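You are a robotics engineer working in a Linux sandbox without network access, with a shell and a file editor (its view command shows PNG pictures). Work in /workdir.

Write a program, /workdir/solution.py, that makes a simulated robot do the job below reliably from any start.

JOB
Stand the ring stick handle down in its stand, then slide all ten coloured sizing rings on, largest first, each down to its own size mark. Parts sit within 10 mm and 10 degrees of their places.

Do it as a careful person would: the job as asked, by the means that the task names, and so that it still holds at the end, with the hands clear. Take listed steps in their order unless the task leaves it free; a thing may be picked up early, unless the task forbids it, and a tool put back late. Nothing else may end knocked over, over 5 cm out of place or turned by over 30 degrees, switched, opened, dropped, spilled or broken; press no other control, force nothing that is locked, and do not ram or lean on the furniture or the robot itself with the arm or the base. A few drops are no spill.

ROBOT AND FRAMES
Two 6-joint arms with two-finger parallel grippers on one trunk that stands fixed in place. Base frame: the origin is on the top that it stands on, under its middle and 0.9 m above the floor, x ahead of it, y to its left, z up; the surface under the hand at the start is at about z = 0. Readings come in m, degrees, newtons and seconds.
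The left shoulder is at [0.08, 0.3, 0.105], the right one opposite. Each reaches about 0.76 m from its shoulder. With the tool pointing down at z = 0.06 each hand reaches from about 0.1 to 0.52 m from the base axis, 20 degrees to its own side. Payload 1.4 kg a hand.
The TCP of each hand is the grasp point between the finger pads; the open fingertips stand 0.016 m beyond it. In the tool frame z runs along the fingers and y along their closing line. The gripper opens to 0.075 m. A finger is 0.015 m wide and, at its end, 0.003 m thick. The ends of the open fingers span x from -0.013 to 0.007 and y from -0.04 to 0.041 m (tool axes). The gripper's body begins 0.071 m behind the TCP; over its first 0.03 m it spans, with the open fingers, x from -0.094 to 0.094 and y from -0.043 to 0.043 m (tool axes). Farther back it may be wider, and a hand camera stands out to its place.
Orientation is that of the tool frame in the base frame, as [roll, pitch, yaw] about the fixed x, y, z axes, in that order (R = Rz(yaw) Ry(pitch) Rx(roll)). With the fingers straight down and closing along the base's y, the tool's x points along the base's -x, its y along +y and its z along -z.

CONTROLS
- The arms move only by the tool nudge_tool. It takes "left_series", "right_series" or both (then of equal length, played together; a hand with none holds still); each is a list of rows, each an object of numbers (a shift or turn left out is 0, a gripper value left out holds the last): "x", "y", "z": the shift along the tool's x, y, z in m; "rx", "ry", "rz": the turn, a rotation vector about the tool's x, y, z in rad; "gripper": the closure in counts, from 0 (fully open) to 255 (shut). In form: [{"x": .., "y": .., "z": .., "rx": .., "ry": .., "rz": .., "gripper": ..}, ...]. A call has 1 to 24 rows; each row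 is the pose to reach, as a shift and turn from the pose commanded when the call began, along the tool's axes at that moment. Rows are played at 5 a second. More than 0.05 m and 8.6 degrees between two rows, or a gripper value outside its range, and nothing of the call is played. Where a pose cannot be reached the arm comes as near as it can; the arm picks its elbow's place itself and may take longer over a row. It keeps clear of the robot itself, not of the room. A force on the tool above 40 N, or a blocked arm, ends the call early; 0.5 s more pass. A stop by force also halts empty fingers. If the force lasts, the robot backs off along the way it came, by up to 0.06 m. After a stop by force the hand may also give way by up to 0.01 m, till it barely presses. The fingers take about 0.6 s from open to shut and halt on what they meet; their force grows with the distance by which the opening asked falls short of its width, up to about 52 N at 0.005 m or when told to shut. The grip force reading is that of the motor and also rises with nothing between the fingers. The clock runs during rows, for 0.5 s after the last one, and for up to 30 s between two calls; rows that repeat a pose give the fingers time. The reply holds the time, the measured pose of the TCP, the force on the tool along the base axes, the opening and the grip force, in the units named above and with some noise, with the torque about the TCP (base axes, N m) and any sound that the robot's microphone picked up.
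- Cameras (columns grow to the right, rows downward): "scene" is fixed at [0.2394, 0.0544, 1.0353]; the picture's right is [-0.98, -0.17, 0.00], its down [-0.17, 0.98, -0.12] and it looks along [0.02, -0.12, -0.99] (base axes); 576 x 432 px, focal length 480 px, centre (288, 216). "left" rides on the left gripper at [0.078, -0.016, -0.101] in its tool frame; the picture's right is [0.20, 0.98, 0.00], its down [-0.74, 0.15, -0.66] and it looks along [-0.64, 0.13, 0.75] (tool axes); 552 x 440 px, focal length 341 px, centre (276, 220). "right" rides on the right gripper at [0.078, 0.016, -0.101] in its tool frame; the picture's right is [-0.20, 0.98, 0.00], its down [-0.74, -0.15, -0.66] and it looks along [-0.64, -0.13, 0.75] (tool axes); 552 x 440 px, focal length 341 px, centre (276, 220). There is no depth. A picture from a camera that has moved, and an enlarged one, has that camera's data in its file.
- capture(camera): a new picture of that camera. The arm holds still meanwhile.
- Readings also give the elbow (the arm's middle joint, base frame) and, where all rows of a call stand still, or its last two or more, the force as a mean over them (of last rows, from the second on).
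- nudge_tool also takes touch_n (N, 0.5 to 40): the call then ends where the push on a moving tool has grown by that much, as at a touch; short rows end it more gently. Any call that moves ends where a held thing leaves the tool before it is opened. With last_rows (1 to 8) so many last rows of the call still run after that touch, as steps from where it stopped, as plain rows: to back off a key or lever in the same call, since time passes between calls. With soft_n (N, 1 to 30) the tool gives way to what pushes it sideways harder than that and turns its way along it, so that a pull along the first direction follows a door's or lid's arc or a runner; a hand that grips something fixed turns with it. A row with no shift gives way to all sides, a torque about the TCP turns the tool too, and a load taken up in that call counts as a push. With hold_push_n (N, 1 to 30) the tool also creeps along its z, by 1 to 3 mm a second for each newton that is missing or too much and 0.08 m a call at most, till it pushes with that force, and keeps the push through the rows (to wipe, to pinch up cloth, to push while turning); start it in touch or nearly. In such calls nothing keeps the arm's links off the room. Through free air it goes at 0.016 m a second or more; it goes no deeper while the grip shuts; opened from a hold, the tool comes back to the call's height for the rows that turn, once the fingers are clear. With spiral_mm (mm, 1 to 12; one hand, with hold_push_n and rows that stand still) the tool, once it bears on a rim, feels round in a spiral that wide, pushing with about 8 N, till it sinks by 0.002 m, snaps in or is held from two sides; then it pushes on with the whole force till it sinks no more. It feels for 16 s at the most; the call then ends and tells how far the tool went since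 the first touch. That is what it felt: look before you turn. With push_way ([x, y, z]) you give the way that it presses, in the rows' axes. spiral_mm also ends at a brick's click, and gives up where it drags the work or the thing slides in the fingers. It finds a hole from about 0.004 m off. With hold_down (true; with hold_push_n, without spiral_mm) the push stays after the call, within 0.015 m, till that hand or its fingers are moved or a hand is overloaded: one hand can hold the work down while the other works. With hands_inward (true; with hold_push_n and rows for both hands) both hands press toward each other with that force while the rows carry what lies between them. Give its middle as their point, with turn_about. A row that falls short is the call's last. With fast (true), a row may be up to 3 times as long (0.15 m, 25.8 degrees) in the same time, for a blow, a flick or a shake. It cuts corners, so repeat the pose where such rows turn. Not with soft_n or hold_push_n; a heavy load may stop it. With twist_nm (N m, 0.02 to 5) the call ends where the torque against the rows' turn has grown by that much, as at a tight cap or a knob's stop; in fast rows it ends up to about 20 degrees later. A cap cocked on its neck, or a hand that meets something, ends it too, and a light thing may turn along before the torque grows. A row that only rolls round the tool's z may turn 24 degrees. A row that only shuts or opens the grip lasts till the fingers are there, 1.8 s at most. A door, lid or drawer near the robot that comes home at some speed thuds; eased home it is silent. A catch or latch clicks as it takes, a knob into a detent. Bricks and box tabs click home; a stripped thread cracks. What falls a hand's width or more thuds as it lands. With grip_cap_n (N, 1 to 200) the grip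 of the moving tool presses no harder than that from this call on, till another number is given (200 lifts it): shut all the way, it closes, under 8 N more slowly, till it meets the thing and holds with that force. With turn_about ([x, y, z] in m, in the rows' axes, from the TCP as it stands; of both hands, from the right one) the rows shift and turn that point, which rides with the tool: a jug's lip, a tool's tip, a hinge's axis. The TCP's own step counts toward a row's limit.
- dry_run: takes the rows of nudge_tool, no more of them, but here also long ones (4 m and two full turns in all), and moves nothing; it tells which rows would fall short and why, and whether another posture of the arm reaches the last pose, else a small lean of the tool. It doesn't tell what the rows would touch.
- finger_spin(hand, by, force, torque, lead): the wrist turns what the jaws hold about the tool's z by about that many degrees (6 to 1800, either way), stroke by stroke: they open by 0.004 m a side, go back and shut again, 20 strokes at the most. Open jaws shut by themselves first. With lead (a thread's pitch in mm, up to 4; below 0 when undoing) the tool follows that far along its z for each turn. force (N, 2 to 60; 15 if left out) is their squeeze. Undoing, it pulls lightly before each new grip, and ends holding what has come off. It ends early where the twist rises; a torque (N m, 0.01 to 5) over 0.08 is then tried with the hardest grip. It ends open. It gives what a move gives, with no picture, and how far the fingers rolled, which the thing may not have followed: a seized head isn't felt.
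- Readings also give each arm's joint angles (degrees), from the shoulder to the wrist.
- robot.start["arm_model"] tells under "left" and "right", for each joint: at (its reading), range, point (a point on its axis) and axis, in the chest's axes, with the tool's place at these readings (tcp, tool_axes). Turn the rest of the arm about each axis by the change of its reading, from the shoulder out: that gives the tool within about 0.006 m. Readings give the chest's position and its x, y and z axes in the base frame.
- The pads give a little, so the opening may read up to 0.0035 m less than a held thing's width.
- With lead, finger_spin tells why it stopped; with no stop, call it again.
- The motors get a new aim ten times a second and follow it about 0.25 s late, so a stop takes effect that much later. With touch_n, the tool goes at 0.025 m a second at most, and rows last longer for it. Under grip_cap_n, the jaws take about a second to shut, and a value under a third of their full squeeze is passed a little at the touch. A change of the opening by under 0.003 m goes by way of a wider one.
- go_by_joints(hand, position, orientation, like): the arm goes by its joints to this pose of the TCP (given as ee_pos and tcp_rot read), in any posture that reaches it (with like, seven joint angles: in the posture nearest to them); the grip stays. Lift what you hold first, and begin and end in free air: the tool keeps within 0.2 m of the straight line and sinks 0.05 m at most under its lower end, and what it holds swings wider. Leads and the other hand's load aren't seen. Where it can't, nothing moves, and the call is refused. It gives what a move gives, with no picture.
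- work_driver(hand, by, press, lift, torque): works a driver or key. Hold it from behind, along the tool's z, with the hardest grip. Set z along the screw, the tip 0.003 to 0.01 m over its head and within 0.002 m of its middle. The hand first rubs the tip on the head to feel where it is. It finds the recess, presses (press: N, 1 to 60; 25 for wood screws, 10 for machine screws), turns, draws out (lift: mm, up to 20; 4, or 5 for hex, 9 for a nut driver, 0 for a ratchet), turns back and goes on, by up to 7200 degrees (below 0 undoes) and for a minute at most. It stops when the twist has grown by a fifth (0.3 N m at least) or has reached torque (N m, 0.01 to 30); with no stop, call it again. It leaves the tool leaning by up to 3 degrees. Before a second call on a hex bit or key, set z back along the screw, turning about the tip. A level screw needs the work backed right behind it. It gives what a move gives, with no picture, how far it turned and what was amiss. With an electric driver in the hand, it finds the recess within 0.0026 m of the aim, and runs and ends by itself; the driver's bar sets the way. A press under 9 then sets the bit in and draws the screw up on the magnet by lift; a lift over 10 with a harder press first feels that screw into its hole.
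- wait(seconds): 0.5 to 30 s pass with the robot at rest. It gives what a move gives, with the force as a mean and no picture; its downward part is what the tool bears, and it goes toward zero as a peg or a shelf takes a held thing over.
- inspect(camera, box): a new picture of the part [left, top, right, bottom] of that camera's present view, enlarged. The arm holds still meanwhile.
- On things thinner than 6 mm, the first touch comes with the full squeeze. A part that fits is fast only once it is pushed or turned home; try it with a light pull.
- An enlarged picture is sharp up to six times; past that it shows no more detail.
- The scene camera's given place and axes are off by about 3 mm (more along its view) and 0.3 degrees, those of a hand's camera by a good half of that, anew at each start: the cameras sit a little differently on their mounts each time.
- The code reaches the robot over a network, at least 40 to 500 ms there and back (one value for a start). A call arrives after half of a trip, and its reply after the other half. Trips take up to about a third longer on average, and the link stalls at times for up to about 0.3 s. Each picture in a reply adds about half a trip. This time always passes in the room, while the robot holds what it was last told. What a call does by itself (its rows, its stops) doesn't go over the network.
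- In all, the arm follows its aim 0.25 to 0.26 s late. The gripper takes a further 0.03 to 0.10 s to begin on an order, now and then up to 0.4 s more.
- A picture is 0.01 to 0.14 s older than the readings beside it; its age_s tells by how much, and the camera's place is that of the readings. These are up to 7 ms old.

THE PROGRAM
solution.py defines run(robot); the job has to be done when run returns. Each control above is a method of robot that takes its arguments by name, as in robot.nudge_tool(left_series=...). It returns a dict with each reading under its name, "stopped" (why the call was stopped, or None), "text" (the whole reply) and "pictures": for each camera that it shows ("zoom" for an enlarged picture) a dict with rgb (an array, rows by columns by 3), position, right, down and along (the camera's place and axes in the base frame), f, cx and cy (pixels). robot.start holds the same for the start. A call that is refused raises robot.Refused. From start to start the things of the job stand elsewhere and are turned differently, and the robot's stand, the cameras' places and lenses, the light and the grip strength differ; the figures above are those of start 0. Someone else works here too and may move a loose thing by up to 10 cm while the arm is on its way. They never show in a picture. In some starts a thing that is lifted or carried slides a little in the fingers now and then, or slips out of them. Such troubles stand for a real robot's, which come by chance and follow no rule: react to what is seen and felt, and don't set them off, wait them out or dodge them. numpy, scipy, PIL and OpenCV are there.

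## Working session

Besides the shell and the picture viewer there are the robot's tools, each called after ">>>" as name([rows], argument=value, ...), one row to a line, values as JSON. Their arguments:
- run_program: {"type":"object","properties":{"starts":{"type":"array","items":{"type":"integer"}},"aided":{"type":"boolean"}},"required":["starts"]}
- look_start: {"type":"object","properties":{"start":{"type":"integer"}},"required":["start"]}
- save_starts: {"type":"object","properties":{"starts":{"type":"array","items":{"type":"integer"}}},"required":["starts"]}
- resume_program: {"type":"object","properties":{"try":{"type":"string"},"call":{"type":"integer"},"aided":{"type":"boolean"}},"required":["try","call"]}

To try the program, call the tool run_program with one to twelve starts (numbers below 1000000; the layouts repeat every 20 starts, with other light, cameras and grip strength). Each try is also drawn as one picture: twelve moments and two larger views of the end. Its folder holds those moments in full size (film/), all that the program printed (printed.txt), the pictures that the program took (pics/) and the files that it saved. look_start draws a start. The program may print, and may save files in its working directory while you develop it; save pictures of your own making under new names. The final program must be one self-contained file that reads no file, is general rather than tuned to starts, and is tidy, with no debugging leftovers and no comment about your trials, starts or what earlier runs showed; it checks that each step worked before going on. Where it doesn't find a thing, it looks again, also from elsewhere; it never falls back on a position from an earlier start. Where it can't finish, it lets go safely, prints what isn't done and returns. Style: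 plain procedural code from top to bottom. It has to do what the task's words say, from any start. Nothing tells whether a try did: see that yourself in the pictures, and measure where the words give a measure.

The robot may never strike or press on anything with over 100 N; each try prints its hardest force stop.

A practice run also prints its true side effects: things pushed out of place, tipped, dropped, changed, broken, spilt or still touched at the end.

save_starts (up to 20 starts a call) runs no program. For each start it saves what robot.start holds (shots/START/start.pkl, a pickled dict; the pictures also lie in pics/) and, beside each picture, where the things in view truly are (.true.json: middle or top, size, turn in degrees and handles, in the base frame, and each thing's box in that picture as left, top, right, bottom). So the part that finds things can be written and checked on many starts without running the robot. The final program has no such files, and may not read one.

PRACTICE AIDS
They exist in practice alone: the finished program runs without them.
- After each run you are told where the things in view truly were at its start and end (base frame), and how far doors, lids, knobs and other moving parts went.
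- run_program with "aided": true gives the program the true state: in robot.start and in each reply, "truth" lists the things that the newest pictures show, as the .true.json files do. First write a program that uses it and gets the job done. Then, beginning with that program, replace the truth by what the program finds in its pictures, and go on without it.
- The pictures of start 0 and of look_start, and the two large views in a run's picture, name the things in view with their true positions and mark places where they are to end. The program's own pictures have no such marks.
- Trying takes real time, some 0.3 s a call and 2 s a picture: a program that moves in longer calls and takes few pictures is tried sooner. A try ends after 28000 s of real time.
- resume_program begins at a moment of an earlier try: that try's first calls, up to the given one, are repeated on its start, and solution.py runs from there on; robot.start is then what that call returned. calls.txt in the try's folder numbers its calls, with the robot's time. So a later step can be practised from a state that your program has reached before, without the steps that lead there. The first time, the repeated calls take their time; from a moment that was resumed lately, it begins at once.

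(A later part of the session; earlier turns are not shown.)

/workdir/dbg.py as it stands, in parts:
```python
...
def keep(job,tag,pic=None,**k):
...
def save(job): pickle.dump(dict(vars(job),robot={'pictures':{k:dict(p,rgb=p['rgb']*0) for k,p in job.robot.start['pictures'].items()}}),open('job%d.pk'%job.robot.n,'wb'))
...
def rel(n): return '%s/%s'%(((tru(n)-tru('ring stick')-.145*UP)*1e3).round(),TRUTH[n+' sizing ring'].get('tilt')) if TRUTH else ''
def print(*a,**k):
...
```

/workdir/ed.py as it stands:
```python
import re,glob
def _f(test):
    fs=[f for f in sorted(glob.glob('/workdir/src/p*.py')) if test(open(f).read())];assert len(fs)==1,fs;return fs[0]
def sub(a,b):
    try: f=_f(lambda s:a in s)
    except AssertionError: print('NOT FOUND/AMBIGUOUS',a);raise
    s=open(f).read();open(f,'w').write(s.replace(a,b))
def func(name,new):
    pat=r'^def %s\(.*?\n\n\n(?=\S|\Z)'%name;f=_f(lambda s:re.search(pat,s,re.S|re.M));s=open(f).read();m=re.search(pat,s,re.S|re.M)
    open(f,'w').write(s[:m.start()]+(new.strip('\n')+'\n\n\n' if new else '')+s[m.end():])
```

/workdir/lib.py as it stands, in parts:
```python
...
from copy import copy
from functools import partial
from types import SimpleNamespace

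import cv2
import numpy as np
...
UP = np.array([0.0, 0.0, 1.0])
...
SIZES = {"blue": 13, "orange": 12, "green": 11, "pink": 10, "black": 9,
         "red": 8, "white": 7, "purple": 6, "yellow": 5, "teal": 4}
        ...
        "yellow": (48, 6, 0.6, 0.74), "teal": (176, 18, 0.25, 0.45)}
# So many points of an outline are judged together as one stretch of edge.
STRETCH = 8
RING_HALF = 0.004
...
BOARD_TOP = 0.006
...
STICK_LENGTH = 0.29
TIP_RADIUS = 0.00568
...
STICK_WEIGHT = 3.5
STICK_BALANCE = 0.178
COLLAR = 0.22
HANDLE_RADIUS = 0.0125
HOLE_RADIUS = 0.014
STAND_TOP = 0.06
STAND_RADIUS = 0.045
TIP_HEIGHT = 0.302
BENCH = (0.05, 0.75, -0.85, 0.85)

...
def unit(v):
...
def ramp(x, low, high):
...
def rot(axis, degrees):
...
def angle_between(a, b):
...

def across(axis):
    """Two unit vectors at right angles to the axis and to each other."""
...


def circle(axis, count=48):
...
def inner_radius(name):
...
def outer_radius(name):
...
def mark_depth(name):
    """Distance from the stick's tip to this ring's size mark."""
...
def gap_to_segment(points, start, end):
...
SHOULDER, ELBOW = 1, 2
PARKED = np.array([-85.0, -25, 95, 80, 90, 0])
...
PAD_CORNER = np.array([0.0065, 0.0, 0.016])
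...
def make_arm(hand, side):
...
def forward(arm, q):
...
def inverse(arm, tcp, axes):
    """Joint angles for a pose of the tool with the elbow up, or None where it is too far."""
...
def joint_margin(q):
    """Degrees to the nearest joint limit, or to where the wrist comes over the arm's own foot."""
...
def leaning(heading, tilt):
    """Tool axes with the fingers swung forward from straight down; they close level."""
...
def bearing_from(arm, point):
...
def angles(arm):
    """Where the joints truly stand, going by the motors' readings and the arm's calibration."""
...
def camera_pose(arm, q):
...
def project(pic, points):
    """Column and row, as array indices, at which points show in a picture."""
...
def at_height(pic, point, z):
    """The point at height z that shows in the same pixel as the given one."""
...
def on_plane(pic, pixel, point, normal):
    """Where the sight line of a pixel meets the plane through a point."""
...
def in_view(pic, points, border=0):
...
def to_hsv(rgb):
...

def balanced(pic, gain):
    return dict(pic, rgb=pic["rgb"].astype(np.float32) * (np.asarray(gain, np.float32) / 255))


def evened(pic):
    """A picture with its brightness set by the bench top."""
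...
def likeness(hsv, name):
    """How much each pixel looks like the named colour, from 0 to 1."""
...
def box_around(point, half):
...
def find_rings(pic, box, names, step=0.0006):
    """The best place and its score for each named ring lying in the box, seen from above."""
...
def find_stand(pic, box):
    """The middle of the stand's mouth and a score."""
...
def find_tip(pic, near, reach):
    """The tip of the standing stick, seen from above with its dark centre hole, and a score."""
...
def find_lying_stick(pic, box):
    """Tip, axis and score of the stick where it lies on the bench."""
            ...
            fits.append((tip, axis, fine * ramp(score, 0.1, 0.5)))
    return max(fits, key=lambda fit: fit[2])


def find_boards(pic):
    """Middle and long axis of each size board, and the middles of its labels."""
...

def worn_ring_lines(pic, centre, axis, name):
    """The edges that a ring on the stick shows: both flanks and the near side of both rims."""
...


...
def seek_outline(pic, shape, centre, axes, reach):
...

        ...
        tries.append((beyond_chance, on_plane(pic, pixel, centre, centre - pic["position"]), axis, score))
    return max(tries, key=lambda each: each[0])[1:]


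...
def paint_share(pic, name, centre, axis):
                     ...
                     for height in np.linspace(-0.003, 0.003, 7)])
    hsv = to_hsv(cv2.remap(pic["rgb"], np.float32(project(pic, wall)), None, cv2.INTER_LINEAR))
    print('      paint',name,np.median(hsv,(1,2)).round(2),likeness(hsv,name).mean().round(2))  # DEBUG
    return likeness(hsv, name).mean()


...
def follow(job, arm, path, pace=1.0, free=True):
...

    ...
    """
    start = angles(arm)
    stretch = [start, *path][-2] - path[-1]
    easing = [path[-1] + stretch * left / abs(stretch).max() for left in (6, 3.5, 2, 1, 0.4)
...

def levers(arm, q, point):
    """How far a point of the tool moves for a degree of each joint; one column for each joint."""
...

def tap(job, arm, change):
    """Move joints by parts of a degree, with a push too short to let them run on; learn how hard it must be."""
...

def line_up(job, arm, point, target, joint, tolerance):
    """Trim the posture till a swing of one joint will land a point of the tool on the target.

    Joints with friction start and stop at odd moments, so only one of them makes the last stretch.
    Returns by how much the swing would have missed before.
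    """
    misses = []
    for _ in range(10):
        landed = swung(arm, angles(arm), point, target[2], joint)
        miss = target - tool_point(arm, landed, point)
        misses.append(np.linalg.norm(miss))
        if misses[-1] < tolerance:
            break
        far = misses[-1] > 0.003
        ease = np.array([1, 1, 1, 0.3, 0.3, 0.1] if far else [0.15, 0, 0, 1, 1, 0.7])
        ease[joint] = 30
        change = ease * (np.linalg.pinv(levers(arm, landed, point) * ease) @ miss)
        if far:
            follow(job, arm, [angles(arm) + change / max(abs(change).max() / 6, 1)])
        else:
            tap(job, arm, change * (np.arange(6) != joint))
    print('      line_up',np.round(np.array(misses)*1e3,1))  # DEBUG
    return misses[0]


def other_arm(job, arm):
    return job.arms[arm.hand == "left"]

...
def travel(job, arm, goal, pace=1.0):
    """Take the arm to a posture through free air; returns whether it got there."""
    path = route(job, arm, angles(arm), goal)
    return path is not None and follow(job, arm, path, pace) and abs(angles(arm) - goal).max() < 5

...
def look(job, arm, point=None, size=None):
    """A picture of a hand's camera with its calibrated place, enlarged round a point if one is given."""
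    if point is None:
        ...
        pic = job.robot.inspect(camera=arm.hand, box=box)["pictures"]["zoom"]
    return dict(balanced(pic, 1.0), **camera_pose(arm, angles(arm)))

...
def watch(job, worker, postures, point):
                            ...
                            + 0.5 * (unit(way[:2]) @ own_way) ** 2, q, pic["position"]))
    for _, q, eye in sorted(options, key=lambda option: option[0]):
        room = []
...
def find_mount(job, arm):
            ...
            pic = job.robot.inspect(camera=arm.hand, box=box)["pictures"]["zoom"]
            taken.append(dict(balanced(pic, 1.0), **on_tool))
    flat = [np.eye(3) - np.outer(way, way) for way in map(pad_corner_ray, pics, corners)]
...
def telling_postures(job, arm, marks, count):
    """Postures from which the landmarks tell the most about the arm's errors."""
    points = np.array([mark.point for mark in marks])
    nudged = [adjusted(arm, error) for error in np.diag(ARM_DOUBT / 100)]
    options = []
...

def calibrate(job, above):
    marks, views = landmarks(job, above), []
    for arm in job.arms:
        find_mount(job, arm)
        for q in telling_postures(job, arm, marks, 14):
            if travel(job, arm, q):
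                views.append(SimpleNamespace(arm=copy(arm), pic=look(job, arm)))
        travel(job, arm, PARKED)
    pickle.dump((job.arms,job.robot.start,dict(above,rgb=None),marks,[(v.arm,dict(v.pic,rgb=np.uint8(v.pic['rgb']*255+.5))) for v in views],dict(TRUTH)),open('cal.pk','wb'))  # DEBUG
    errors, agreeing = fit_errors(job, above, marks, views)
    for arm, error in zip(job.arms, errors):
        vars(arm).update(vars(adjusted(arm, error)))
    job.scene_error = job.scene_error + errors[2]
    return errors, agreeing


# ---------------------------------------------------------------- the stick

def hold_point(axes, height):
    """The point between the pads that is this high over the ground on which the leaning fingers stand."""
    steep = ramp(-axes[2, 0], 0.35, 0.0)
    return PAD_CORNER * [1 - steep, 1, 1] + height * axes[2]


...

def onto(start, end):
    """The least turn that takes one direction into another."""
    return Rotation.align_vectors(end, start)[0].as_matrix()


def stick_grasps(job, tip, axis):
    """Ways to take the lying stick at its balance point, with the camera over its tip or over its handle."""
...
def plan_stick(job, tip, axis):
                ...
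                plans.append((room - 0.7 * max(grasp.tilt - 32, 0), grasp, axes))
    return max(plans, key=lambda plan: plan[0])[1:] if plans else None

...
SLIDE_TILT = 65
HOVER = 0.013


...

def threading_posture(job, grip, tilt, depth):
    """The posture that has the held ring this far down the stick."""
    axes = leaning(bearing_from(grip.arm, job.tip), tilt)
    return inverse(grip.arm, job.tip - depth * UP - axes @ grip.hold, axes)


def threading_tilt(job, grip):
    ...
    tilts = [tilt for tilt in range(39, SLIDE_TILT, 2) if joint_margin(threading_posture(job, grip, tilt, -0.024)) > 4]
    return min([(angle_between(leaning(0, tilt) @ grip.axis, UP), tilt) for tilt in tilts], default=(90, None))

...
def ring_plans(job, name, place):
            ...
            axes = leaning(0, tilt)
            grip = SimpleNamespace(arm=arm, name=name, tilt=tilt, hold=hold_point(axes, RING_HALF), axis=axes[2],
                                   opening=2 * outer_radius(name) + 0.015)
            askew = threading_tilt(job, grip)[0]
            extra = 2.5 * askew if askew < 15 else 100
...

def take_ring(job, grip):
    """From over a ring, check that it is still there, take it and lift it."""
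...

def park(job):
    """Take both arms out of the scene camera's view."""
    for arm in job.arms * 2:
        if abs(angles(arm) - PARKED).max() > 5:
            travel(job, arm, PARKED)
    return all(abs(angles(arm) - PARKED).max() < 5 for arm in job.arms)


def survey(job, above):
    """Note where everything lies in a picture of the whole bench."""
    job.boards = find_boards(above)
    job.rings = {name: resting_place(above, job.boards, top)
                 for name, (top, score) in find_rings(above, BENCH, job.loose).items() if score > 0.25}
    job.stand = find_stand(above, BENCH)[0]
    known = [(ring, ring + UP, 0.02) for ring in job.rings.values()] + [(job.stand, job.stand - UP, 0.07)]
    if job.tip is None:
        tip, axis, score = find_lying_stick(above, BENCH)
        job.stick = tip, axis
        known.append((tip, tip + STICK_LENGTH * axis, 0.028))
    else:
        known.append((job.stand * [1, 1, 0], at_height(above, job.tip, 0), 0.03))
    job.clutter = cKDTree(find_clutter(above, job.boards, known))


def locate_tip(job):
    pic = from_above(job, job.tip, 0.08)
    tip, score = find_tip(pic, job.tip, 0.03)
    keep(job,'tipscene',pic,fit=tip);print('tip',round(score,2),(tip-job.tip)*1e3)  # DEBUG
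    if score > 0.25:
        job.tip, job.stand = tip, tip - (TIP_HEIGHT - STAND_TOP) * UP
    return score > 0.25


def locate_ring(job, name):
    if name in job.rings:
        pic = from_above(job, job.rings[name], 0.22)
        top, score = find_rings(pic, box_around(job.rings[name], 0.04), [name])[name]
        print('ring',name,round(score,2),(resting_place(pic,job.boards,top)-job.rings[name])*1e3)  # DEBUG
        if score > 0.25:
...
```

```bash
cd /workdir; cp -r src src_018; python3 - <<'E'
from ed import *
func('line_up','''
def line_up(job, arm, point, target, joint, tolerance):
    """Trim the posture till a swing of one joint will land a point of the tool on the target.

    Joints with friction start and stop at odd moments, so only one of them makes the last stretch.
    Returns whether the posture was good as it stood.
    """
    misses=[]  # DEBUG
    for trims in range(12):
        landed = swung(arm, angles(arm), point, target[2], joint)
        miss = target - tool_point(arm, landed, point)
        misses.append(np.linalg.norm(miss))  # DEBUG
        if np.linalg.norm(miss) < (0.6 * tolerance if trims else tolerance):
            break
        far = np.linalg.norm(miss) > 0.003
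        ease = np.array([1, 1, 1, 0.3, 0.3, 0.1] if far else [0.15, 0, 0, 1, 1, 0.7])
        ease[joint] = 30
        change = ease * (np.linalg.pinv(levers(arm, landed, point) * ease) @ miss)
        if height_of(arm, point) < target[2] + 0.003:
            follow(job, arm, [swung(arm, angles(arm), point, target[2] + 0.011, joint)], 0.3)
        elif far:
            follow(job, arm, [angles(arm) + change / max(abs(change).max() / 6, 1)])
        else:
            tap(job, arm, change * (np.arange(6) != joint))
    print('      line_up',np.round(np.array(misses)*1e3,1))  # DEBUG
    return trims == 0
''')
sub('''def levers(arm, q, point):''','''def height_of(arm, point):
    return tool_point(arm, angles(arm), point)[2]


def levers(arm, q, point):''')
sub('''def tap(job, arm, change):''','''def swing(job, arm, point, height, joint, pace, free=True):
    return follow(job, arm, [swung(arm, angles(arm), point, height, joint)], pace, free)


def tap(job, arm, change):''')
sub("follow(job, arm, [swung(arm, angles(arm), point, target[2] + 0.011, joint)], 0.3)","swing(job, arm, point, target[2] + 0.011, joint, 0.3)")
sub('''    start = angles(arm)
    stretch =''','''    if any(q is None for q in path):
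        return False
    start = angles(arm)
    stretch =''')
sub('''    path = route(job, arm, angles(arm), goal)
    return path''','''    path = route(job, arm, angles(arm), goal) if joint_margin(goal) > 0 else None
    if path is None: print('   no route',arm.hand,angles(arm).round(),goal)  # DEBUG
    return path''')
sub('''    hsv = to_hsv(cv2.remap(pic["rgb"], np.float32(project(pic, wall)), None, cv2.INTER_LINEAR))
    print('      paint',name,np.median(hsv,(1,2)).round(2),likeness(hsv,name).mean().round(2))  # DEBUG
    return likeness(hsv, name).mean()''','''    rgb = cv2.remap(pic["rgb"], np.float32(project(pic, wall)), None, cv2.INTER_LINEAR)
    return likeness(to_hsv(1.8 * rgb if name == "white" else rgb), name).mean()''')
sub("TIP_HEIGHT = 0.302\n","HOLE_DEPTH = 0.048\nTIP_HEIGHT = STAND_TOP - HOLE_DEPTH + STICK_LENGTH\n")
s=open('src/p3_motion.py').read()
s+='''def park(job):
    """Take both arms out of the scene camera's view and clear of the work."""
    for arm in job.arms * 2:
        if abs(angles(arm) - PARKED).max() > 5:
            travel(job, arm, PARKED)
    return all(abs(angles(arm) - PARKED).max() < 5 for arm in job.arms)


def hold_point(axes, height):
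    """The point between the pads that is this high over the ground on which the leaning fingers stand."""
    steep = ramp(-axes[2, 0], 0.35, 0.0)
    return PAD_CORNER * [1 - steep, 1, 1] + height * axes[2]


def touch_down(job, arm, point, height):
    """Lower a point between the pads to a height, so that the fingertips stand on the ground."""
    swing(job, arm, point, height - 0.004, SHOULDER, 0.3, free=False)
    relax(job, arm)


def let_go(job, arm, width):
    arm.weight, arm.load = 0.0, np.zeros((0, 4))
    relax(job, arm)
    set_fingers(job, arm, width)


def back_away(job, arm, distance):
    """Draw the open hand level away from the stick."""
    tcp, axes = forward(arm, angles(arm))
    back = -unit(axes[:, 2] * [1, 1, 0])
    for share in (1, 0.75, 0.5, 0.3):
        path = straight(arm, angles(arm), tcp + share * distance * back, axes)
        if path is not None:
            return follow(job, arm, path, 0.5)
    return False


'''
open('src/p3_motion.py','w').write(s)
func('calibrate','''
def calibrate(job, above):
    """Find the errors of both arms from what their cameras see of the bench; returns whether it all agrees."""
    marks, views = landmarks(job, above), []
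    for _ in range(3):
        for arm in job.arms:
            find_mount(job, arm)
            for q in telling_postures(job, arm, marks, 14):
                if travel(job, arm, q):
                    views.append(SimpleNamespace(arm=copy(arm), pic=look(job, arm)))
            park(job)
        if not views:
            break
        errors, agreeing = fit_errors(job, above, [copy(mark) for mark in marks], views)
        print('cal',agreeing,*errors,sep='\\n')  # DEBUG
        if all(agreeing @ [view.arm.hand == arm.hand for view in views] >= 20 for arm in job.arms):
            for arm, error in zip(job.arms, errors):
                vars(arm).update(vars(adjusted(arm, error)))
            job.scene_error = job.scene_error + errors[2]
            return True
    return False
''')
sub('''    return dict(balanced(pic, 1.0), **camera_pose(arm, angles(arm)))''','''    return dict(balanced(pic), **camera_pose(arm, angles(arm)))''')
sub("taken.append(dict(balanced(pic, 1.0), **on_tool))","taken.append(dict(balanced(pic), **on_tool))")
sub("def balanced(pic, gain):","def balanced(pic, gain=1.0):")
sub('''    points = np.array([mark.point for mark in marks])
    nudged''','''    points = np.reshape([mark.point for mark in marks], (-1, 3))
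    nudged''')
E
cat > src/p4b_bench.py <<'E'
# ---------------------------------------------------------------- what lies where

def survey(job, above, close_ups=()):
    """Note where everything lies, going by the picture that shows it best; returns each thing's score."""
    job.boards, job.rings, scores = find_boards(above), {}, dict.fromkeys([*job.loose, "stand", "stick"], FOUND)
    for pic in (above, *close_ups):
        for name, (top, score) in find_rings(pic, BENCH, job.loose).items():
            if score > scores[name]:
                job.rings[name], scores[name] = resting_place(pic, job.boards, top), score
        if job.tip is None:
            stand, score = find_stand(pic, BENCH)
            if score > scores["stand"]:
                job.stand, scores["stand"] = stand, score
            *stick, score = find_lying_stick(pic, BENCH)
            if score > scores["stick"]:
                job.stick, scores["stick"] = stick, score
    known = [(ring, ring + UP, 0.02) for ring in job.rings.values()]
    if job.stand is not None:
        known.append((job.stand, job.stand - UP, 0.07))
    if job.tip is not None:
        known.append((job.stand * [1, 1, 0], at_height(above, job.tip, 0), 0.03))
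    elif scores["stick"] > FOUND:
        known.append((job.stick[0], job.stick[0] + STICK_LENGTH * job.stick[1], 0.028))
    job.clutter = cKDTree(find_clutter(above, job.boards, known))
    print('survey',job.robot.n,len(job.boards),{k:round(float(v),2) for k,v in scores.items()})  # DEBUG
    return scores


def look_round(job):
    """Steep views of the bench from both hands, for what the scene camera doesn't show."""
    pics = []
    for arm in job.arms:
        for bends, way in (([-38, 112, 85], 1), ([8, 68, 85], -1)):
            for bearing in range(-90, 91, 30)[::way]:
                q = np.array([bearing, *bends, 90, 0.0])
                if min(clearance(job, arm, q)) > 0.03 and travel(job, arm, q):
                    pic = job.robot.capture(camera=arm.hand)["pictures"][arm.hand]
                    pics.append(evened(dict(pic, rgb=pic["rgb"][:int(pic["cy"])], **camera_pose(arm, angles(arm)))))
                    keep(job,'round',pics[-1])  # DEBUG
        park(job)
    return pics


def search(job, *names):
    """Look over the bench for these things: from above and, where that leaves a doubt, from the hands."""
    park(job)
    above = overview(job)
    keep(job,'above',above)  # DEBUG
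    scores = survey(job, above)
    if min(scores[name] for name in names) < SURE:
        scores = survey(job, above, look_round(job))
    return min(scores[name] for name in names) > FOUND


def locate_ring(job, name):
    """Check that a ring lies where it was last seen, or else search for it."""
    if name in job.rings:
        pic = from_above(job, job.rings[name], 0.22)
        top, score = find_rings(pic, box_around(job.rings[name], 0.04), [name])[name]
        print('ring',name,round(score,2),(resting_place(pic,job.boards,top)-job.rings[name])*1e3)  # DEBUG
        if score > SURE and np.linalg.norm(top - job.rings[name]) < 0.012:
            job.rings[name] = resting_place(pic, job.boards, top)
            return True
    return search(job, name)


def locate_tip(job):
    """Check from above that the stick stands upright in its stand, and note where its tip is."""
    for anew in (False, True):
        stand = find_stand(overview(job), BENCH)[0] if anew else job.stand
        expected = stand + (TIP_HEIGHT - STAND_TOP) * UP
        pic = from_above(job, expected, 0.08)
        tip, score = find_tip(pic, expected, 0.03)
        keep(job,'tipscene',pic,fit=tip);print('tip',round(score,2),(tip-expected)*1e3)  # DEBUG
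        if score > SURE:
            job.tip, job.stand = tip, stand + tip - expected
            return True
    return False


def room_at(job, points):
    """How far points of the bench are from the nearest thing on it; zero where the scene camera doesn't see them."""
    room = [job.clutter.query(points)[0], beyond_boards(job.boards, points) + 0.01,
            np.linalg.norm(points - job.stand, axis=1) - 0.08]
    room += [np.linalg.norm(points - ring, axis=1) for ring in job.rings.values()]
    return np.min(room, 0) * in_view(job.robot.start["pictures"]["scene"], points, 25)


def free_spots(job, near, height):
    """Points at a height over bare places of the bench, the nearest first."""
    spots = np.mgrid[0.2:0.52:0.03, -0.6:0.61:0.03, height:1].reshape(3, -1).T
    spots = spots[room_at(job, spots) > 0.045]
    return spots[np.argsort(np.linalg.norm(spots - near, axis=1))]


E
cat > src/p5_stick.py <<'E'
# ---------------------------------------------------------------- the stick

def stick_grasps(job, tip, axis):
    """Ways to take the lying stick at its balance point, with the camera over its tip or over its handle."""
    grasps = []
    for arm in job.arms:
        for about, tilt in ((0, 15), (0, 25), (0, 32), (0, 38), (180, 0), (180, 15)):
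            axes = leaning(np.degrees(np.arctan2(axis[1], axis[0])) + about, tilt)
            point = tip + STICK_BALANCE * axis
            hold = hold_point(axes, point[2])
            q = inverse(arm, point - axes @ hold, axes)
            if joint_margin(q) > 3 and clearance(job, arm, q)[0] > 0:
                grasps.append(SimpleNamespace(arm=arm, q=q, hold=hold, way=axis @ axes, tilt=tilt, hole=job.stand))
    return grasps


def handle_end(grasp):
    return grasp.hold + (STICK_LENGTH - STICK_BALANCE) * grasp.way


def upright_posture(job, grasp, axes, height):
    """The posture, with the tool turned about so, that has the handle's end this high over the stand's hole.

    The loaded wrist bends a little, so its camera sees the hole aside; the stick is leant to make up for that.
    """
    up = unit(job.stand + 0.16 * UP - grasp.hole)
    axes = onto(axes @ grasp.way, -up) @ axes
    return inverse(grasp.arm, grasp.hole + height * up - axes @ handle_end(grasp), axes)


def plan_stick(job, tip, axis):
    """The grasp and the tool's axes over the stand that leave the joints the most room.

    The axes are None where the grasp only serves to move the stick to a better place.
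    """
    plans = [(-np.inf, None, None)]
    for grasp in stick_grasps(job, tip, axis):
        plans.append((joint_margin(grasp.q) - 200, grasp, None))
        for heading in range(0, 360, 5):
            axes = rot("z", heading) @ onto(grasp.way, -UP)
            postures = [upright_posture(job, grasp, axes, height) for height in (0.035, -0.055)]
            room = min(map(joint_margin, [grasp.q, *postures]))
            if room > 2 and clearance(job, grasp.arm, postures[1])[0] > 0.005:
                plans.append((room - 0.7 * max(grasp.tilt - 32, 0), grasp, axes))
    return max(plans, key=itemgetter(0))[1:]


def holds_stick(arm):
    return 0.012 < arm.width < 0.028


def take_stick(job, grasp):
    """Go over the stick, check that it is still there, take it and lift it."""
    arm, (tip, axis) = grasp.arm, job.stick
    point, collar = tip + STICK_BALANCE * axis, tip + COLLAR * axis
    if not travel(job, arm, swung(arm, grasp.q, grasp.hold, 0.05, SHOULDER)):
        return False
    pic = look(job, arm, collar, 0.08)
    pixel, score = match_collar(pic, collar, axis, 0.008)
    shift = on_plane(pic, pixel, collar, UP) - collar
    keep(job,'collar',pic,stick=(tip,axis));print('   collar',job.robot.n,round(score,2),shift*1e3)  # DEBUG
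    if score < 0.4:
        return False
    line_up(job, arm, grasp.hold, point + 0.7 * shift, SHOULDER, 0.002)
    touch_down(job, arm, grasp.hold, point[2])
    set_fingers(job, arm, 0)
    if not holds_stick(arm):
        set_fingers(job, arm, STICK_OPENING)
    else:
        grasp.way = axis @ forward(arm, angles(arm))[1]
        arm.weight = STICK_WEIGHT
        arm.load = np.array([[*(grasp.hold + (from_tip - STICK_BALANCE) * grasp.way), 0.014]
                             for from_tip in np.linspace(0.01, 0.278, 13)])
    swing(job, arm, grasp.hold, 0.1, SHOULDER, 0.4)
    return holds_stick(arm)


def sight_handle(job, grasp, reach):
    """Look along the held stick for where it lies in the hand and where the stand's hole is."""
    arm = grasp.arm
    tcp, axes = forward(arm, angles(arm))
    end, way = tcp + axes @ handle_end(grasp), axes @ grasp.way
    collar = end - (STICK_LENGTH - COLLAR) * way
    pic = look(job, arm, end, 0.09)
    at_collar, collar_score = match_collar(pic, collar, way, reach)
    at_end, end_score = match_rim(pic, end, way, HANDLE_RADIUS, reach, bright_inside=True)
    at_hole, hole_score = match_rim(pic, grasp.hole, UP, HOLE_RADIUS, min(reach, 0.008), bright_inside=False)
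    keep(job,'handle',pic,end=end,way=way,hole=grasp.hole);print('   handle',job.robot.n,np.round([collar_score,end_score,hole_score],2),((on_plane(pic,at_collar,collar,way)-collar)*1e3)[:2].round(1),((on_plane(pic,at_end,end,way)-end)*1e3)[:2].round(1),((on_plane(pic,at_hole,grasp.hole,UP)-job.stand)*1e3).round(1),TRUTH.get('ring stick',{}).get('foot_top_z'),end[2].round(3))  # DEBUG
    if min(collar_score, end_score, hole_score) < 0.3 or not holds_stick(arm):
        return False
    end = on_plane(pic, at_end, end, way)
    grasp.way = unit(end - on_plane(pic, at_collar, collar, way)) @ axes
    grasp.hold = (end - tcp) @ axes - (STICK_LENGTH - STICK_BALANCE) * grasp.way
    grasp.hole = on_plane(pic, at_hole, grasp.hole, UP)
    return True


def aim_handle(job, grasp, axes):
    """Bring the handle's end close over the hole; returns whether both are seen."""
    follow(job, grasp.arm, [upright_posture(job, grasp, axes, 0.026)], 0.3)
    if not sight_handle(job, grasp, 0.012):
        return False
    follow(job, grasp.arm, [upright_posture(job, grasp, axes, 0.013)], 0.3)
    for _ in range(5):
        if not sight_handle(job, grasp, 0.004):
            return False
        if line_up(job, grasp.arm, handle_end(grasp), grasp.hole, SHOULDER, 0.0008):
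            break
    return True


def sink_handle(job, grasp):
    """Lower the stick step by step for as long as it follows; returns how far below the rim its end got."""
    arm, end = grasp.arm, handle_end(grasp)
    swing(job, arm, end, grasp.hole[2] - 0.01, SHOULDER, 0.08, free=False)
    axes = forward(arm, angles(arm))[1]
    for depth in (0.017, 0.026, 0.04, HOLE_DEPTH + 0.01):
        follow(job, arm, [upright_posture(job, grasp, axes, -depth)], 0.1, free=False)
        print('   sink',depth,(tool_point(arm, angles(arm), end)-grasp.hole)*1e3)  # DEBUG
        if height_of(arm, end) > grasp.hole[2] - 0.6 * depth + 0.001:
            break
    return grasp.hole[2] - height_of(arm, end)


def lower_into_stand(job, grasp, axes):
    """Set the handle into the hole; where it meets the rim instead, note the rim's height and aim again."""
    if not travel(job, grasp.arm, upright_posture(job, grasp, axes, 0.035), 0.6):
        return False
    for _ in range(8):
        if not holds_stick(grasp.arm):
            break
        if aim_handle(job, grasp, axes):
            depth = sink_handle(job, grasp)
            if depth > 0.7 * HOLE_DEPTH:
                return True
            if depth < 0.012:
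                grasp.hole = grasp.hole - (depth - 0.0015) * UP
            follow(job, grasp.arm, [upright_posture(job, grasp, axes, height) for height in (0.01, 0.035)], 0.2, free=False)
    return False


def lay_stick_down(job, grasp):
    """Lay the held stick on a bare stretch of the bench, if possible one from which a hand can stand it up."""
    arm, (tip, axis) = grasp.arm, job.stick
    point, taken = tip + STICK_BALANCE * axis, forward(arm, grasp.q)[1]
    taken = onto(taken @ grasp.way, axis) @ taken
    turns = [rot("z", degrees) for degrees in sorted(range(-165, 181, 15), key=abs)]
    for spot, about in [*product(free_spots(job, point, point[2]), turns), (point, turns[0])]:
        axes, ends = about @ taken, spot + np.outer([-STICK_BALANCE, STICK_LENGTH - STICK_BALANCE], about @ axis)
        q = inverse(arm, spot - axes @ grasp.hold, axes)
        suits = (joint_margin(q) > 8 and room_at(job, np.linspace(*ends, 20)).min() > 0.04
                 and plan_stick(job, ends[0], about @ axis)[1] is not None)
        if (suits or spot is point) and q is not None and travel(job, arm, swung(arm, q, grasp.hold, 0.07, SHOULDER), 0.6):
            print('   lay stick',spot,about@axis)  # DEBUG
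            touch_down(job, arm, grasp.hold, spot[2])
            let_go(job, arm, STICK_OPENING)
            swing(job, arm, grasp.hold, 0.06, SHOULDER, 0.4)
            return


def stand_stick(job):
    """Get the stick into its stand, handle down."""
    for _ in range(6):
        if not search(job, "stand", "stick"):
            break
        for arm in job.arms:
            set_fingers(job, arm, STICK_OPENING)
        grasp, axes = plan_stick(job, *job.stick)
        if grasp is None:
            break
        print('== stick',job.robot.n,grasp.arm.hand,grasp.tilt,grasp.q.round(),axes is not None)  # DEBUG
        if take_stick(job, grasp) and axes is not None and lower_into_stand(job, grasp, axes):
            let_go(job, grasp.arm, 0.055)
            back_away(job, grasp.arm, 0.07)
        elif holds_stick(grasp.arm):
            lay_stick_down(job, grasp)
        else:
            let_go(job, grasp.arm, STICK_OPENING)
        job.tip = job.stand + (TIP_HEIGHT - STAND_TOP) * UP
        if holds_stick(grasp.arm) or not park(job):
            break
        if locate_tip(job):
            return True
        job.tip = None
    return False


E
python3 - <<'E'
from ed import *
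sub('''def across(axis):''','''def onto(start, end):
    """The least turn that takes one direction into another."""
    return Rotation.align_vectors(end, start)[0].as_matrix()


def across(axis):''')
sub("from functools import partial\n","from functools import partial\nfrom itertools import product\nfrom operator import itemgetter\n")
sub("STICK_BALANCE = 0.178\n","STICK_BALANCE = 0.178\nSTICK_OPENING = 0.042\n")
sub("# So many points","# A thing seen from above counts as found from the first score on, and is beyond doubt from the second.\nFOUND, SURE = 0.25, 0.36\n# So many points")
s=open('src/p6_rings.py').read()
s=s[:s.index('def take_ring')]
s=s.replace('''def threading_posture(job, grip, tilt, depth):
    """The posture that has the held ring this far down the stick."""
    axes = leaning(bearing_from(grip.arm, job.tip), tilt)
    return inverse(grip.arm, job.tip - depth * UP - axes @ grip.hold, axes)
''','''def threading_posture(job, grip, tilt, depth, back=0.0):
    """The posture that has the held ring this far down the stick, or the hand drawn back from there."""
    bearing = bearing_from(grip.arm, job.tip)
    axes = leaning(bearing, tilt)
    return inverse(grip.arm, job.tip - rot("z", bearing) @ [back, 0, depth] - axes @ grip.hold, axes)
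''').replace("HOVER = 0.013\n","HOVER = 0.015\nCARRY_GRIP = 15\nSLIDE_GRIP = 3\n").replace("key=lambda plan: plan[0]","key=itemgetter(0)")
s+='''def reach_for_ring(job, name):
    """Bring an open hand over a ring; returns the grip that it is to take, or None."""
    for cost, grip, q in ring_plans(job, name, job.rings[name])[:20]:
        print('==',name,job.robot.n,grip.arm.hand,grip.tilt,round(cost),q.round(),threading_tilt(job,grip)[1])  # DEBUG
        set_fingers(job, grip.arm, grip.opening)
        if travel(job, grip.arm, q):
            return grip
    return None


def take_ring(job, grip):
    """From over a ring, check that it is still there, take it and lift it."""
    arm, name, place = grip.arm, grip.name, job.rings[grip.name]
    pic = look(job, arm, place, 0.06)
    axes = [UP]
    if 0.001 < place[2] - RING_HALF < BOARD_TOP - 0.0001:
        axes += [unit(UP + slope * way) for slope in (0.25, 0.5) for way in circle(UP, 12)]
    centre, axis, score = fit_outline(pic, partial(ring_lines, name=name), place, axes, 0.01)
    keep(job,'hover',pic,name=name,ring=place,fit=(centre,axis),hand=arm.hand);print('   hover',job.robot.n,round(score,2),((centre-place)*1e3).round(1),angle_between(axis,UP).round(),'paint',paint_share(pic,name,centre,axis).round(2))  # DEBUG
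    if score < 0.45 or paint_share(pic, name, centre, axis) < 0.08:
        return False
    way = unit(centre - pic["position"])
    centre += way * np.clip((place - centre) @ way / 2, -0.002, 0.002)
    line_up(job, arm, grip.hold, centre, SHOULDER, 0.0016)
    touch_down(job, arm, grip.hold, centre[2])
    tcp, tool = forward(arm, angles(arm))
    print('   touch',((centre-tcp-tool@grip.hold)@rot('z',np.degrees(np.arctan2(tool[1,2],tool[0,2])))*1e3).round(1))  # DEBUG
    grip.axis = axis @ tool
    grip.hold = grip.hold + ((centre - tcp - tool @ grip.hold) * [1, 1, 0]) @ tool * [1, 0, 1]
    set_fingers(job, arm, 0, CARRY_GRIP)
    print('   width',round(arm.width-2*outer_radius(name),4))  # DEBUG
    if not holding(grip):
        set_fingers(job, arm, grip.opening)
    arm.load = np.array([[*grip.hold, outer_radius(name)]])
    swing(job, arm, grip.hold, place[2] + 0.03, SHOULDER, 0.4)
    return holding(grip)


def halfway_in_depth(pic, seen, expected):
    """A size in a picture tells the distance only roughly, so it is met halfway by the expected one."""
    return on_plane(pic, project(pic, seen), (seen + expected) / 2, pic["along"])


def sight_held_ring(pic, grip):
    """Find how the ring sits between the pads; returns its middle and axis, or None."""
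    tcp, axes = forward(grip.arm, angles(grip.arm))
    expected = tcp + axes @ (grip.hold * [1, 0, 1])
    leans = [axes @ rot("y", pitch) @ grip.axis for pitch in range(-30, 31, 3)]
    centre, axis, score = fit_outline(pic, partial(ring_lines, name=grip.name), expected, leans, (0.0012, 0.007), 0.02)
    print('   held',round(score,2),(((centre-tcp)@axes-grip.hold)*1e3).round(1),angle_between(axis,axes@grip.axis).round(1),'paint',paint_share(pic,grip.name,centre,axis).round(2))  # DEBUG
    if score < 0.42:
        return None
    centre = halfway_in_depth(pic, centre, expected)
    grip.hold, grip.axis = (centre - tcp) @ axes, axis @ axes
    return centre, axis


def sight_tip(job, grip):
    """Measure the held ring against the stick's tip with both hands' cameras."""
    arm = grip.arm
    tcp, axes = forward(arm, angles(arm))
    between = (job.tip + tcp + axes @ grip.hold) / 2 - 0.004 * UP
    own = look(job, arm, between, 0.06)
    held = sight_held_ring(own, grip)
    tip, _, tip_score = fit_outline(own, tip_lines, job.tip, [UP], 0.009, 0.01)
    keep(job,'own',own,name=grip.name,hand=arm.hand,grip=copy(grip),ring=held,fit=tip)  # DEBUG
    if held is None or tip_score < 0.4:
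        print('   tip score',tip_score)  # DEBUG
        return False
    (ring, axis), tip = held, halfway_in_depth(own, tip, job.tip)
    side = look(job, other_arm(job, arm), between, 0.06)
    ring_aside, _, ring_score = fit_outline(side, partial(gripped_ring_lines, name=grip.name), ring, [axis], 0.009, 0.01)
    ring = crossing(own, ring, side, ring_aside)
    tip_aside, _, side_score = fit_outline(side, tip_lines, tip + ring_aside - ring, [UP], 0.009, 0.01)
    keep(job,'side',side,name=grip.name,ring=(ring_aside,axis),fit=tip_aside);d=ring-crossing(own,tip,side,tip_aside);print('   sight',job.robot.n,np.round([tip_score,ring_score,side_score],2),(d*1e3).round(1),'true',rel(grip.name),'tip',((crossing(own,tip,side,tip_aside)-job.tip)*1e3).round(1))  # DEBUG
    if min(ring_score, side_score) < 0.4:
        return False
    grip.hold, job.tip = (ring - tcp) @ axes, crossing(own, tip, side, tip_aside)
    return True


def thread_ring(job, grip):
    """Bring the held ring over the stick's tip and a little way down it."""
    arm, tolerance = grip.arm, 0.33 * (inner_radius(grip.name) - TIP_RADIUS)
    askew, tilt = threading_tilt(job, grip)
    if askew > 18 or not travel(job, arm, threading_posture(job, grip, tilt, -0.022), 0.7):
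        return False
    seen = False
    for _ in range(6):
        askew, grip.lean = threading_tilt(job, grip)
        if askew > 22 or not holding(grip):
            break
        postures = [sliding_posture(job, grip, depth) for depth in np.linspace(-HOVER, mark_depth(grip.name), 4)]
        if not seen and not watch(job, arm, postures, job.tip):
            break
        follow(job, arm, postures[:1], 0.3)
        for _ in range(5):
            seen = holding(grip) and sight_tip(job, grip)
            if not seen or line_up(job, arm, grip.hold - RING_HALF * grip.axis, job.tip, ELBOW, tolerance):
                break
        if seen:
            swing(job, arm, grip.hold, job.tip[2] - 0.01, ELBOW, 0.08, free=False)
            print('   on',((tool_point(arm,angles(arm),grip.hold)-job.tip)*1e3).round(1))  # DEBUG
            if height_of(arm, grip.hold) < job.tip[2] - 0.003:
                return True
            swing(job, arm, grip.hold, job.tip[2] + HOVER, ELBOW, 0.2, free=False)
    return False


def sliding_posture(job, grip, depth, back=0.0):
    """The posture this far down the stick: lower down, the hand lies flatter so that the stick passes its body."""
    mark = mark_depth(grip.name)
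    flattest = max(grip.lean, np.interp(mark, (0.06, 0.095), (PICK_TILT, SLIDE_TILT)))
    return threading_posture(job, grip, np.interp(depth, (0.015, min(mark, 0.08)), (grip.lean, flattest)), depth, back)


def slide_ring(job, grip):
    """Lead the ring down the stick with a light grip till it sits fast, then let go and draw back."""
    arm, mark = grip.arm, mark_depth(grip.name)
    set_fingers(job, arm, 0, SLIDE_GRIP)
    depths = np.linspace(job.tip[2] - height_of(arm, grip.hold), mark + 0.004, 16)[1:]
    follow(job, arm, [sliding_posture(job, grip, depth) for depth in depths], 0.25, free=False)
    print('   low',((tool_point(arm,angles(arm),grip.hold)-job.tip+mark*UP)*1e3).round(1),round(mark*1e3,1),arm.width)  # DEBUG
    let_go(job, arm, 0.05)
    back_away(job, arm, 0.05)


def height_over_mark(job, arm, name):
    """How far over its mark a ring sits on the stick, or None where this hand doesn't see it there."""
    mark = job.tip - mark_depth(name) * UP
    pic = look(job, arm, mark + 0.02 * UP, 0.09)
    for lift in np.arange(0.005, 0.06, 0.008):
        centre, axis, score = fit_outline(pic, partial(worn_ring_lines, name=name), mark + lift * UP, [UP], 0.005)
        if lift<.006: keep(job,'seat',pic,name=name,fit=(centre,axis))  # DEBUG
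        print('   seat',round(score,2),(on_plane(pic, project(pic, centre), mark, (mark - pic["position"]) * [1, 1, 0])-mark).round(4)*1e3,rel(name),'paint',paint_share(pic,name,centre,axis).round(2))  # DEBUG
        if score > 0.5 and paint_share(pic, name, centre, axis) > 0.2:
            return on_plane(pic, project(pic, centre), mark, (mark - pic["position"]) * [1, 1, 0])[2] - mark[2]
    return None


def seat_ring(job, grip):
    """Look for the ring on the stick and push it down again while it hangs high.

    Returns how far over its mark it ends, or None where it isn't on the stick.
    """
    arm, mark = grip.arm, mark_depth(grip.name)
    for pushes in range(5):
        height = height_over_mark(job, arm, grip.name)
        if height is None and travel(job, arm, sliding_posture(job, grip, mark - 0.015, 0.045)):
            height = height_over_mark(job, arm, grip.name)
        if height is None or height < (0.008 if pushes else 0.006) or pushes == 4:
            return height
        follow(job, arm, [sliding_posture(job, grip, mark - height, back) for back in (0.04, 0.02, 0)], 0.3)
        slide_ring(job, grip)


def set_ring_down(job, grip):
    """Lay the held ring flat on the bench, where a hand can take it well."""
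    arm, name = grip.arm, grip.name
    grip.tilt = np.clip(np.degrees(np.arctan2(-grip.axis[0], -grip.axis[2])), 0, PICK_TILT)
    spots = free_spots(job, job.rings.pop(name), RING_HALF)
    for limit, spot in product((25, 60, np.inf), spots):
        cost, q = min(bench_postures(job, grip, spot), key=itemgetter(0), default=(np.inf, None))
        if cost < limit and any(plan[0] < limit for plan in ring_plans(job, name, spot)) and travel(job, arm, q, 0.7):
            job.rings[name] = spot
            print('   set down',spot,cost)  # DEBUG
            touch_down(job, arm, grip.hold, RING_HALF)
            let_go(job, arm, grip.opening)
            follow(job, arm, [q], 0.4)
            return


def place_ring(job, name):
    """Get one ring onto the stick and down to its mark."""
    for _ in range(10):
        grip = reach_for_ring(job, name) if park(job) and locate_tip(job) and locate_ring(job, name) else None
        if grip is None:
            break
        if take_ring(job, grip) and thread_ring(job, grip):
            slide_ring(job, grip)
        elif holding(grip):
            set_ring_down(job, grip)
        else:
            let_go(job, grip.arm, grip.opening)
        if holding(grip):
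            break
        at_stick = gap_to_segment(tool_point(grip.arm, angles(grip.arm), grip.hold), job.tip, job.tip - 0.17 * UP) < 0.07
        height = seat_ring(job, grip) if at_stick else None
        if height is not None:
            del job.rings[name]
            return height < 0.011
    return False


'''
s=s.replace('''            grip = SimpleNamespace(arm=arm, name=name, tilt=tilt, hold=hold_point(axes, RING_HALF), axis=axes[2],
                                   opening=2 * outer_radius(name) + 0.015)
            askew = threading_tilt(job, grip)[0]''','''            grip = SimpleNamespace(arm=arm, name=name, tilt=tilt, hold=hold_point(axes, RING_HALF), axis=axes[2],
                                   opening=2 * outer_radius(name) + 0.015)
            askew, grip.lean = threading_tilt(job, grip)''').replace("default=(90, None))","default=(90, SLIDE_TILT))")
open('src/p6_rings.py','w').write(s)
sub('''def worn_ring_lines(''','''def gripped_ring_lines(pic, centre, axis, name):
    """The edges that a ring shows past the finger that holds it: both flanks and the far rim."""
    return ring_lines(pic, centre, axis, name)[:3]


def worn_ring_lines(''')
sub("max(tries, key=lambda each: each[0])","max(tries, key=itemgetter(0))")
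sub("max(fits, key=lambda fit: fit[2])","max(fits, key=itemgetter(2))")
sub("sorted(options, key=lambda option: option[0])","sorted(options, key=itemgetter(0))")
E
cat > src/p7_job.py <<'E'
# ---------------------------------------------------------------- the job

def get_ready(job):
    """Clear the view, look over the bench and calibrate the arms on what lies there."""
    take_readings(job, job.robot.start)
    for arm in job.arms:
        anchor(job, arm)
    park(job)
    above = overview(job)
    survey(job, above)
    return calibrate(job, above)


def run(robot):
    job = SimpleNamespace(robot=robot, arms=[make_arm("left", 1), make_arm("right", -1)], stand=None, tip=None,
                          loose=list(SIZES), scene_error=np.zeros(6), chance=np.random.default_rng(0))
    standing = get_ready(job) and stand_stick(job)
    save(job)  # DEBUG
    while standing and job.loose and place_ring(job, job.loose[0]):
        job.loose.pop(0)
        save(job)  # DEBUG
    if not park(job):
        print("Not done: the hands are not clear of the work.")
    if not standing or not locate_tip(job):
        print("Not done: the stick is not seen standing in its stand.")
    if job.loose:
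        print("Not done: these rings are not at their marks:", ", ".join(job.loose))
E
sh build.sh; grep -n "^# ------" lib.py; cat lib.py dbg.py > solution.py; python3 -m pyflakes solution.py 2>&1 | head
cat > h5.py <<'E'
from off import *
import lib,sys
N=list(SIZES)
for d in sys.argv[1:]:
  for e in entries(d,'seat'):
    pic=e['pic'];out=[]
    for name in N[N.index(e['name']):][:2]:
        mark=e['tip']-mark_depth(name)*UP;r=[]
        for lift in np.arange(.005,.045,.008):
            c,a,s=fit_outline(pic,partial(worn_ring_lines,name=name),mark+lift*UP,[UP],.005);r.append('%.2f/%.1f/%.1f'%(s,paint_share(pic,name,c,a),paint_share(pic,'white',c,a)))
        out.append(' '.join(r))
    print('%-7s'%e['name'],' | '.join(out))
  for e in list(entries(d,'handle'))[:6]:
    pic,end,way=e['pic'],e['end'],e['way']
    print(np.round([match_collar(pic,end-(.07-s)*way,way,.015)[1] for s in np.arange(-.012,.0121,.004)],2),np.round([match_rim(pic,end+s*way,way,HANDLE_RADIUS,.012,True)[1] for s in np.arange(-.012,.0121,.004)],2))
E
OMP_NUM_THREADS=1 python3 h5.py runs/018_start3 runs/018_start26
```

```text
50:# ---------------------------------------------------------------- geometry
116:# ---------------------------------------------------------------- the arms
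250:# ---------------------------------------------------------------- pictures
737:# ---------------------------------------------------------------- moving
993:# ---------------------------------------------------------------- looking
1070:# ---------------------------------------------------------------- calibration
1234:# ---------------------------------------------------------------- what lies where
1329:# ---------------------------------------------------------------- the stick
1516:# ---------------------------------------------------------------- the rings
1781:# ---------------------------------------------------------------- the job
python3.13: No module named pyflakes
blue    0.81/0.8/0.0 0.79/0.8/0.0 0.39/0.0/0.6 0.36/0.0/0.7 0.35/0.0/0.7 | 0.39/0.0/0.7 0.28/0.0/0.7 0.30/0.0/0.7 0.29/0.0/0.7 0.36/0.0/0.7
orange  0.69/0.7/0.0 0.38/0.3/0.3 0.31/0.0/0.8 0.36/0.0/0.8 0.35/0.0/0.8 | 0.43/0.0/0.7 0.28/0.0/0.8 0.32/0.0/0.8 0.29/0.0/0.8 0.36/0.0/0.8
green   0.75/0.9/0.0 0.41/0.0/0.9 0.34/0.0/0.9 0.43/0.0/0.9 0.33/0.0/0.9 | 0.32/0.0/0.9 0.33/0.0/0.9 0.28/0.0/1.0 0.34/0.0/0.9 0.36/0.0/0.9
pink    0.60/0.8/0.0 0.49/0.0/0.7 0.38/0.0/0.8 0.35/0.0/0.8 0.36/0.0/0.8 | 0.46/0.1/0.7 0.35/0.1/0.8 0.35/0.1/0.8 0.37/0.1/0.8 0.33/0.2/0.8
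black   0.78/0.7/0.1 0.46/0.1/0.8 0.30/0.1/0.8 0.31/0.1/0.8 0.32/0.1/0.8 | 0.27/0.0/0.8 0.32/0.0/0.8 0.32/0.0/0.8 0.33/0.0/0.8 0.36/0.0/0.8
red     0.74/0.7/0.1 0.48/0.0/0.8 0.36/0.0/0.8 0.34/0.0/0.8 0.40/0.0/0.8 | 0.35/0.8/0.8 0.34/0.8/0.8 0.32/0.8/0.8 0.34/0.8/0.8 0.33/0.8/0.8
white   0.70/0.9/0.9 0.68/0.9/0.9 0.52/0.8/0.8 0.35/0.9/0.9 0.37/0.9/0.9 | 0.52/0.0/0.8 0.34/0.0/0.9 0.40/0.0/0.9 0.36/0.0/0.9 0.38/0.0/0.9
purple  0.79/0.8/0.2 0.41/0.0/0.9 0.34/0.0/1.0 0.28/0.0/0.9 0.34/0.0/0.9 | 0.33/0.0/1.0 0.31/0.0/0.9 0.32/0.0/0.9 0.35/0.0/0.9 0.39/0.0/0.9
yellow  0.76/0.8/0.1 0.43/0.3/0.4 0.27/0.0/0.9 0.33/0.0/0.8 0.38/0.0/0.8 | 0.36/0.0/0.8 0.39/0.0/0.8 0.27/0.0/0.8 0.29/0.0/0.8 0.29/0.0/0.8
teal    0.65/0.8/0.2 0.46/0.0/0.7 0.36/0.0/0.8 0.37/0.0/0.8 0.41/0.0/0.8
[0.38 0.39 0.41 0.43 0.46 0.46 0.47] [0.62 0.63 0.65 0.66 0.67 0.68 0.7 ]
[0.37 0.38 0.41 0.44 0.46 0.46 0.46] [0.61 0.62 0.63 0.65 0.66 0.67 0.68]
[0.37 0.39 0.42 0.44 0.46 0.47 0.47] [0.57 0.58 0.6  0.6  0.61 0.62 0.63]
[0.36 0.39 0.41 0.43 0.45 0.46 0.46] [0.59 0.6  0.62 0.63 0.64 0.65 0.66]
[0.39 0.4  0.41 0.44 0.47 0.48 0.48] [0.6  0.61 0.63 0.64 0.65 0.66 0.67]
[0.37 0.38 0.39 0.41 0.41 0.43 0.43] [0.7  0.71 0.73 0.74 0.75 0.76 0.78]
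blue    0.85/0.7/0.0 0.66/0.7/0.0 0.36/0.0/0.4 0.26/0.0/0.5 0.30/0.0/0.5 | 0.52/0.0/0.5 0.37/0.0/0.4 0.32/0.0/0.5 0.29/0.0/0.5 0.34/0.0/0.5
orange  0.85/0.9/0.0 0.85/0.9/0.0 0.34/0.0/0.5 0.35/0.0/0.5 0.31/0.0/0.5 | 0.43/0.0/0.4 0.34/0.0/0.5 0.34/0.0/0.4 0.31/0.0/0.5 0.25/0.0/0.5
green   0.86/0.7/0.0 0.52/0.0/0.5 0.38/0.0/0.6 0.32/0.0/0.5 0.34/0.0/0.5 | 0.35/0.0/0.6 0.32/0.0/0.5 0.29/0.0/0.5 0.35/0.0/0.5 0.30/0.0/0.5
pink    0.74/0.6/0.0 0.50/0.0/0.6 0.32/0.0/0.6 0.34/0.0/0.5 0.39/0.0/0.5 | 0.33/0.2/0.5 0.36/0.3/0.5 0.31/0.2/0.5 0.29/0.2/0.5 0.29/0.2/0.6
black   0.81/0.9/0.0 0.49/0.1/0.6 0.30/0.2/0.5 0.32/0.2/0.5 0.31/0.2/0.5 | 0.35/0.0/0.6 0.36/0.0/0.6 0.35/0.0/0.5 0.34/0.0/0.5 0.29/0.0/0.5
red     0.84/0.8/0.0 0.50/0.0/0.6 0.36/0.0/0.6 0.36/0.0/0.6 0.36/0.0/0.6 | 0.51/0.6/0.6 0.37/0.5/0.5 0.27/0.6/0.6 0.36/0.6/0.6 0.40/0.6/0.6
white   0.67/0.3/0.3 0.27/0.6/0.6 0.36/0.5/0.5 0.35/0.5/0.5 0.32/0.5/0.5 | 0.36/0.0/0.6 0.35/0.0/0.5 0.33/0.0/0.5 0.31/0.0/0.6 0.29/0.0/0.6
purple  0.82/0.7/0.0 0.49/0.0/0.6 0.33/0.0/0.7 0.33/0.0/0.6 0.34/0.0/0.6 | 0.33/0.0/0.7 0.34/0.0/0.6 0.35/0.0/0.6 0.34/0.0/0.6 0.32/0.0/0.6
yellow  0.81/0.7/0.0 0.45/0.0/0.6 0.39/0.0/0.6 0.37/0.0/0.7 0.35/0.0/0.7 | 0.34/0.0/0.7 0.38/0.0/0.7 0.37/0.0/0.7 0.39/0.0/0.7 0.34/0.0/0.6
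teal    0.79/0.6/0.3 0.47/0.0/0.7 0.35/0.0/0.7 0.35/0.0/0.7 0.35/0.0/0.7
[0.37 0.41 0.43 0.46 0.51 0.54 0.55] [0.54 0.55 0.56 0.58 0.58 0.59 0.6 ]
[0.41 0.44 0.46 0.49 0.53 0.57 0.58] [0.56 0.56 0.57 0.58 0.59 0.6  0.6 ]
[0.38 0.42 0.45 0.47 0.51 0.54 0.55] [0.52 0.53 0.54 0.55 0.56 0.57 0.57]
[0.4  0.44 0.46 0.49 0.53 0.56 0.57] [0.59 0.59 0.61 0.62 0.62 0.63 0.63]
[0.4  0.44 0.46 0.49 0.52 0.56 0.57] [0.5  0.51 0.52 0.52 0.53 0.54 0.54]
[0.4  0.42 0.45 0.48 0.52 0.55 0.57] [0.52 0.53 0.54 0.55 0.56 0.56 0.57]
```

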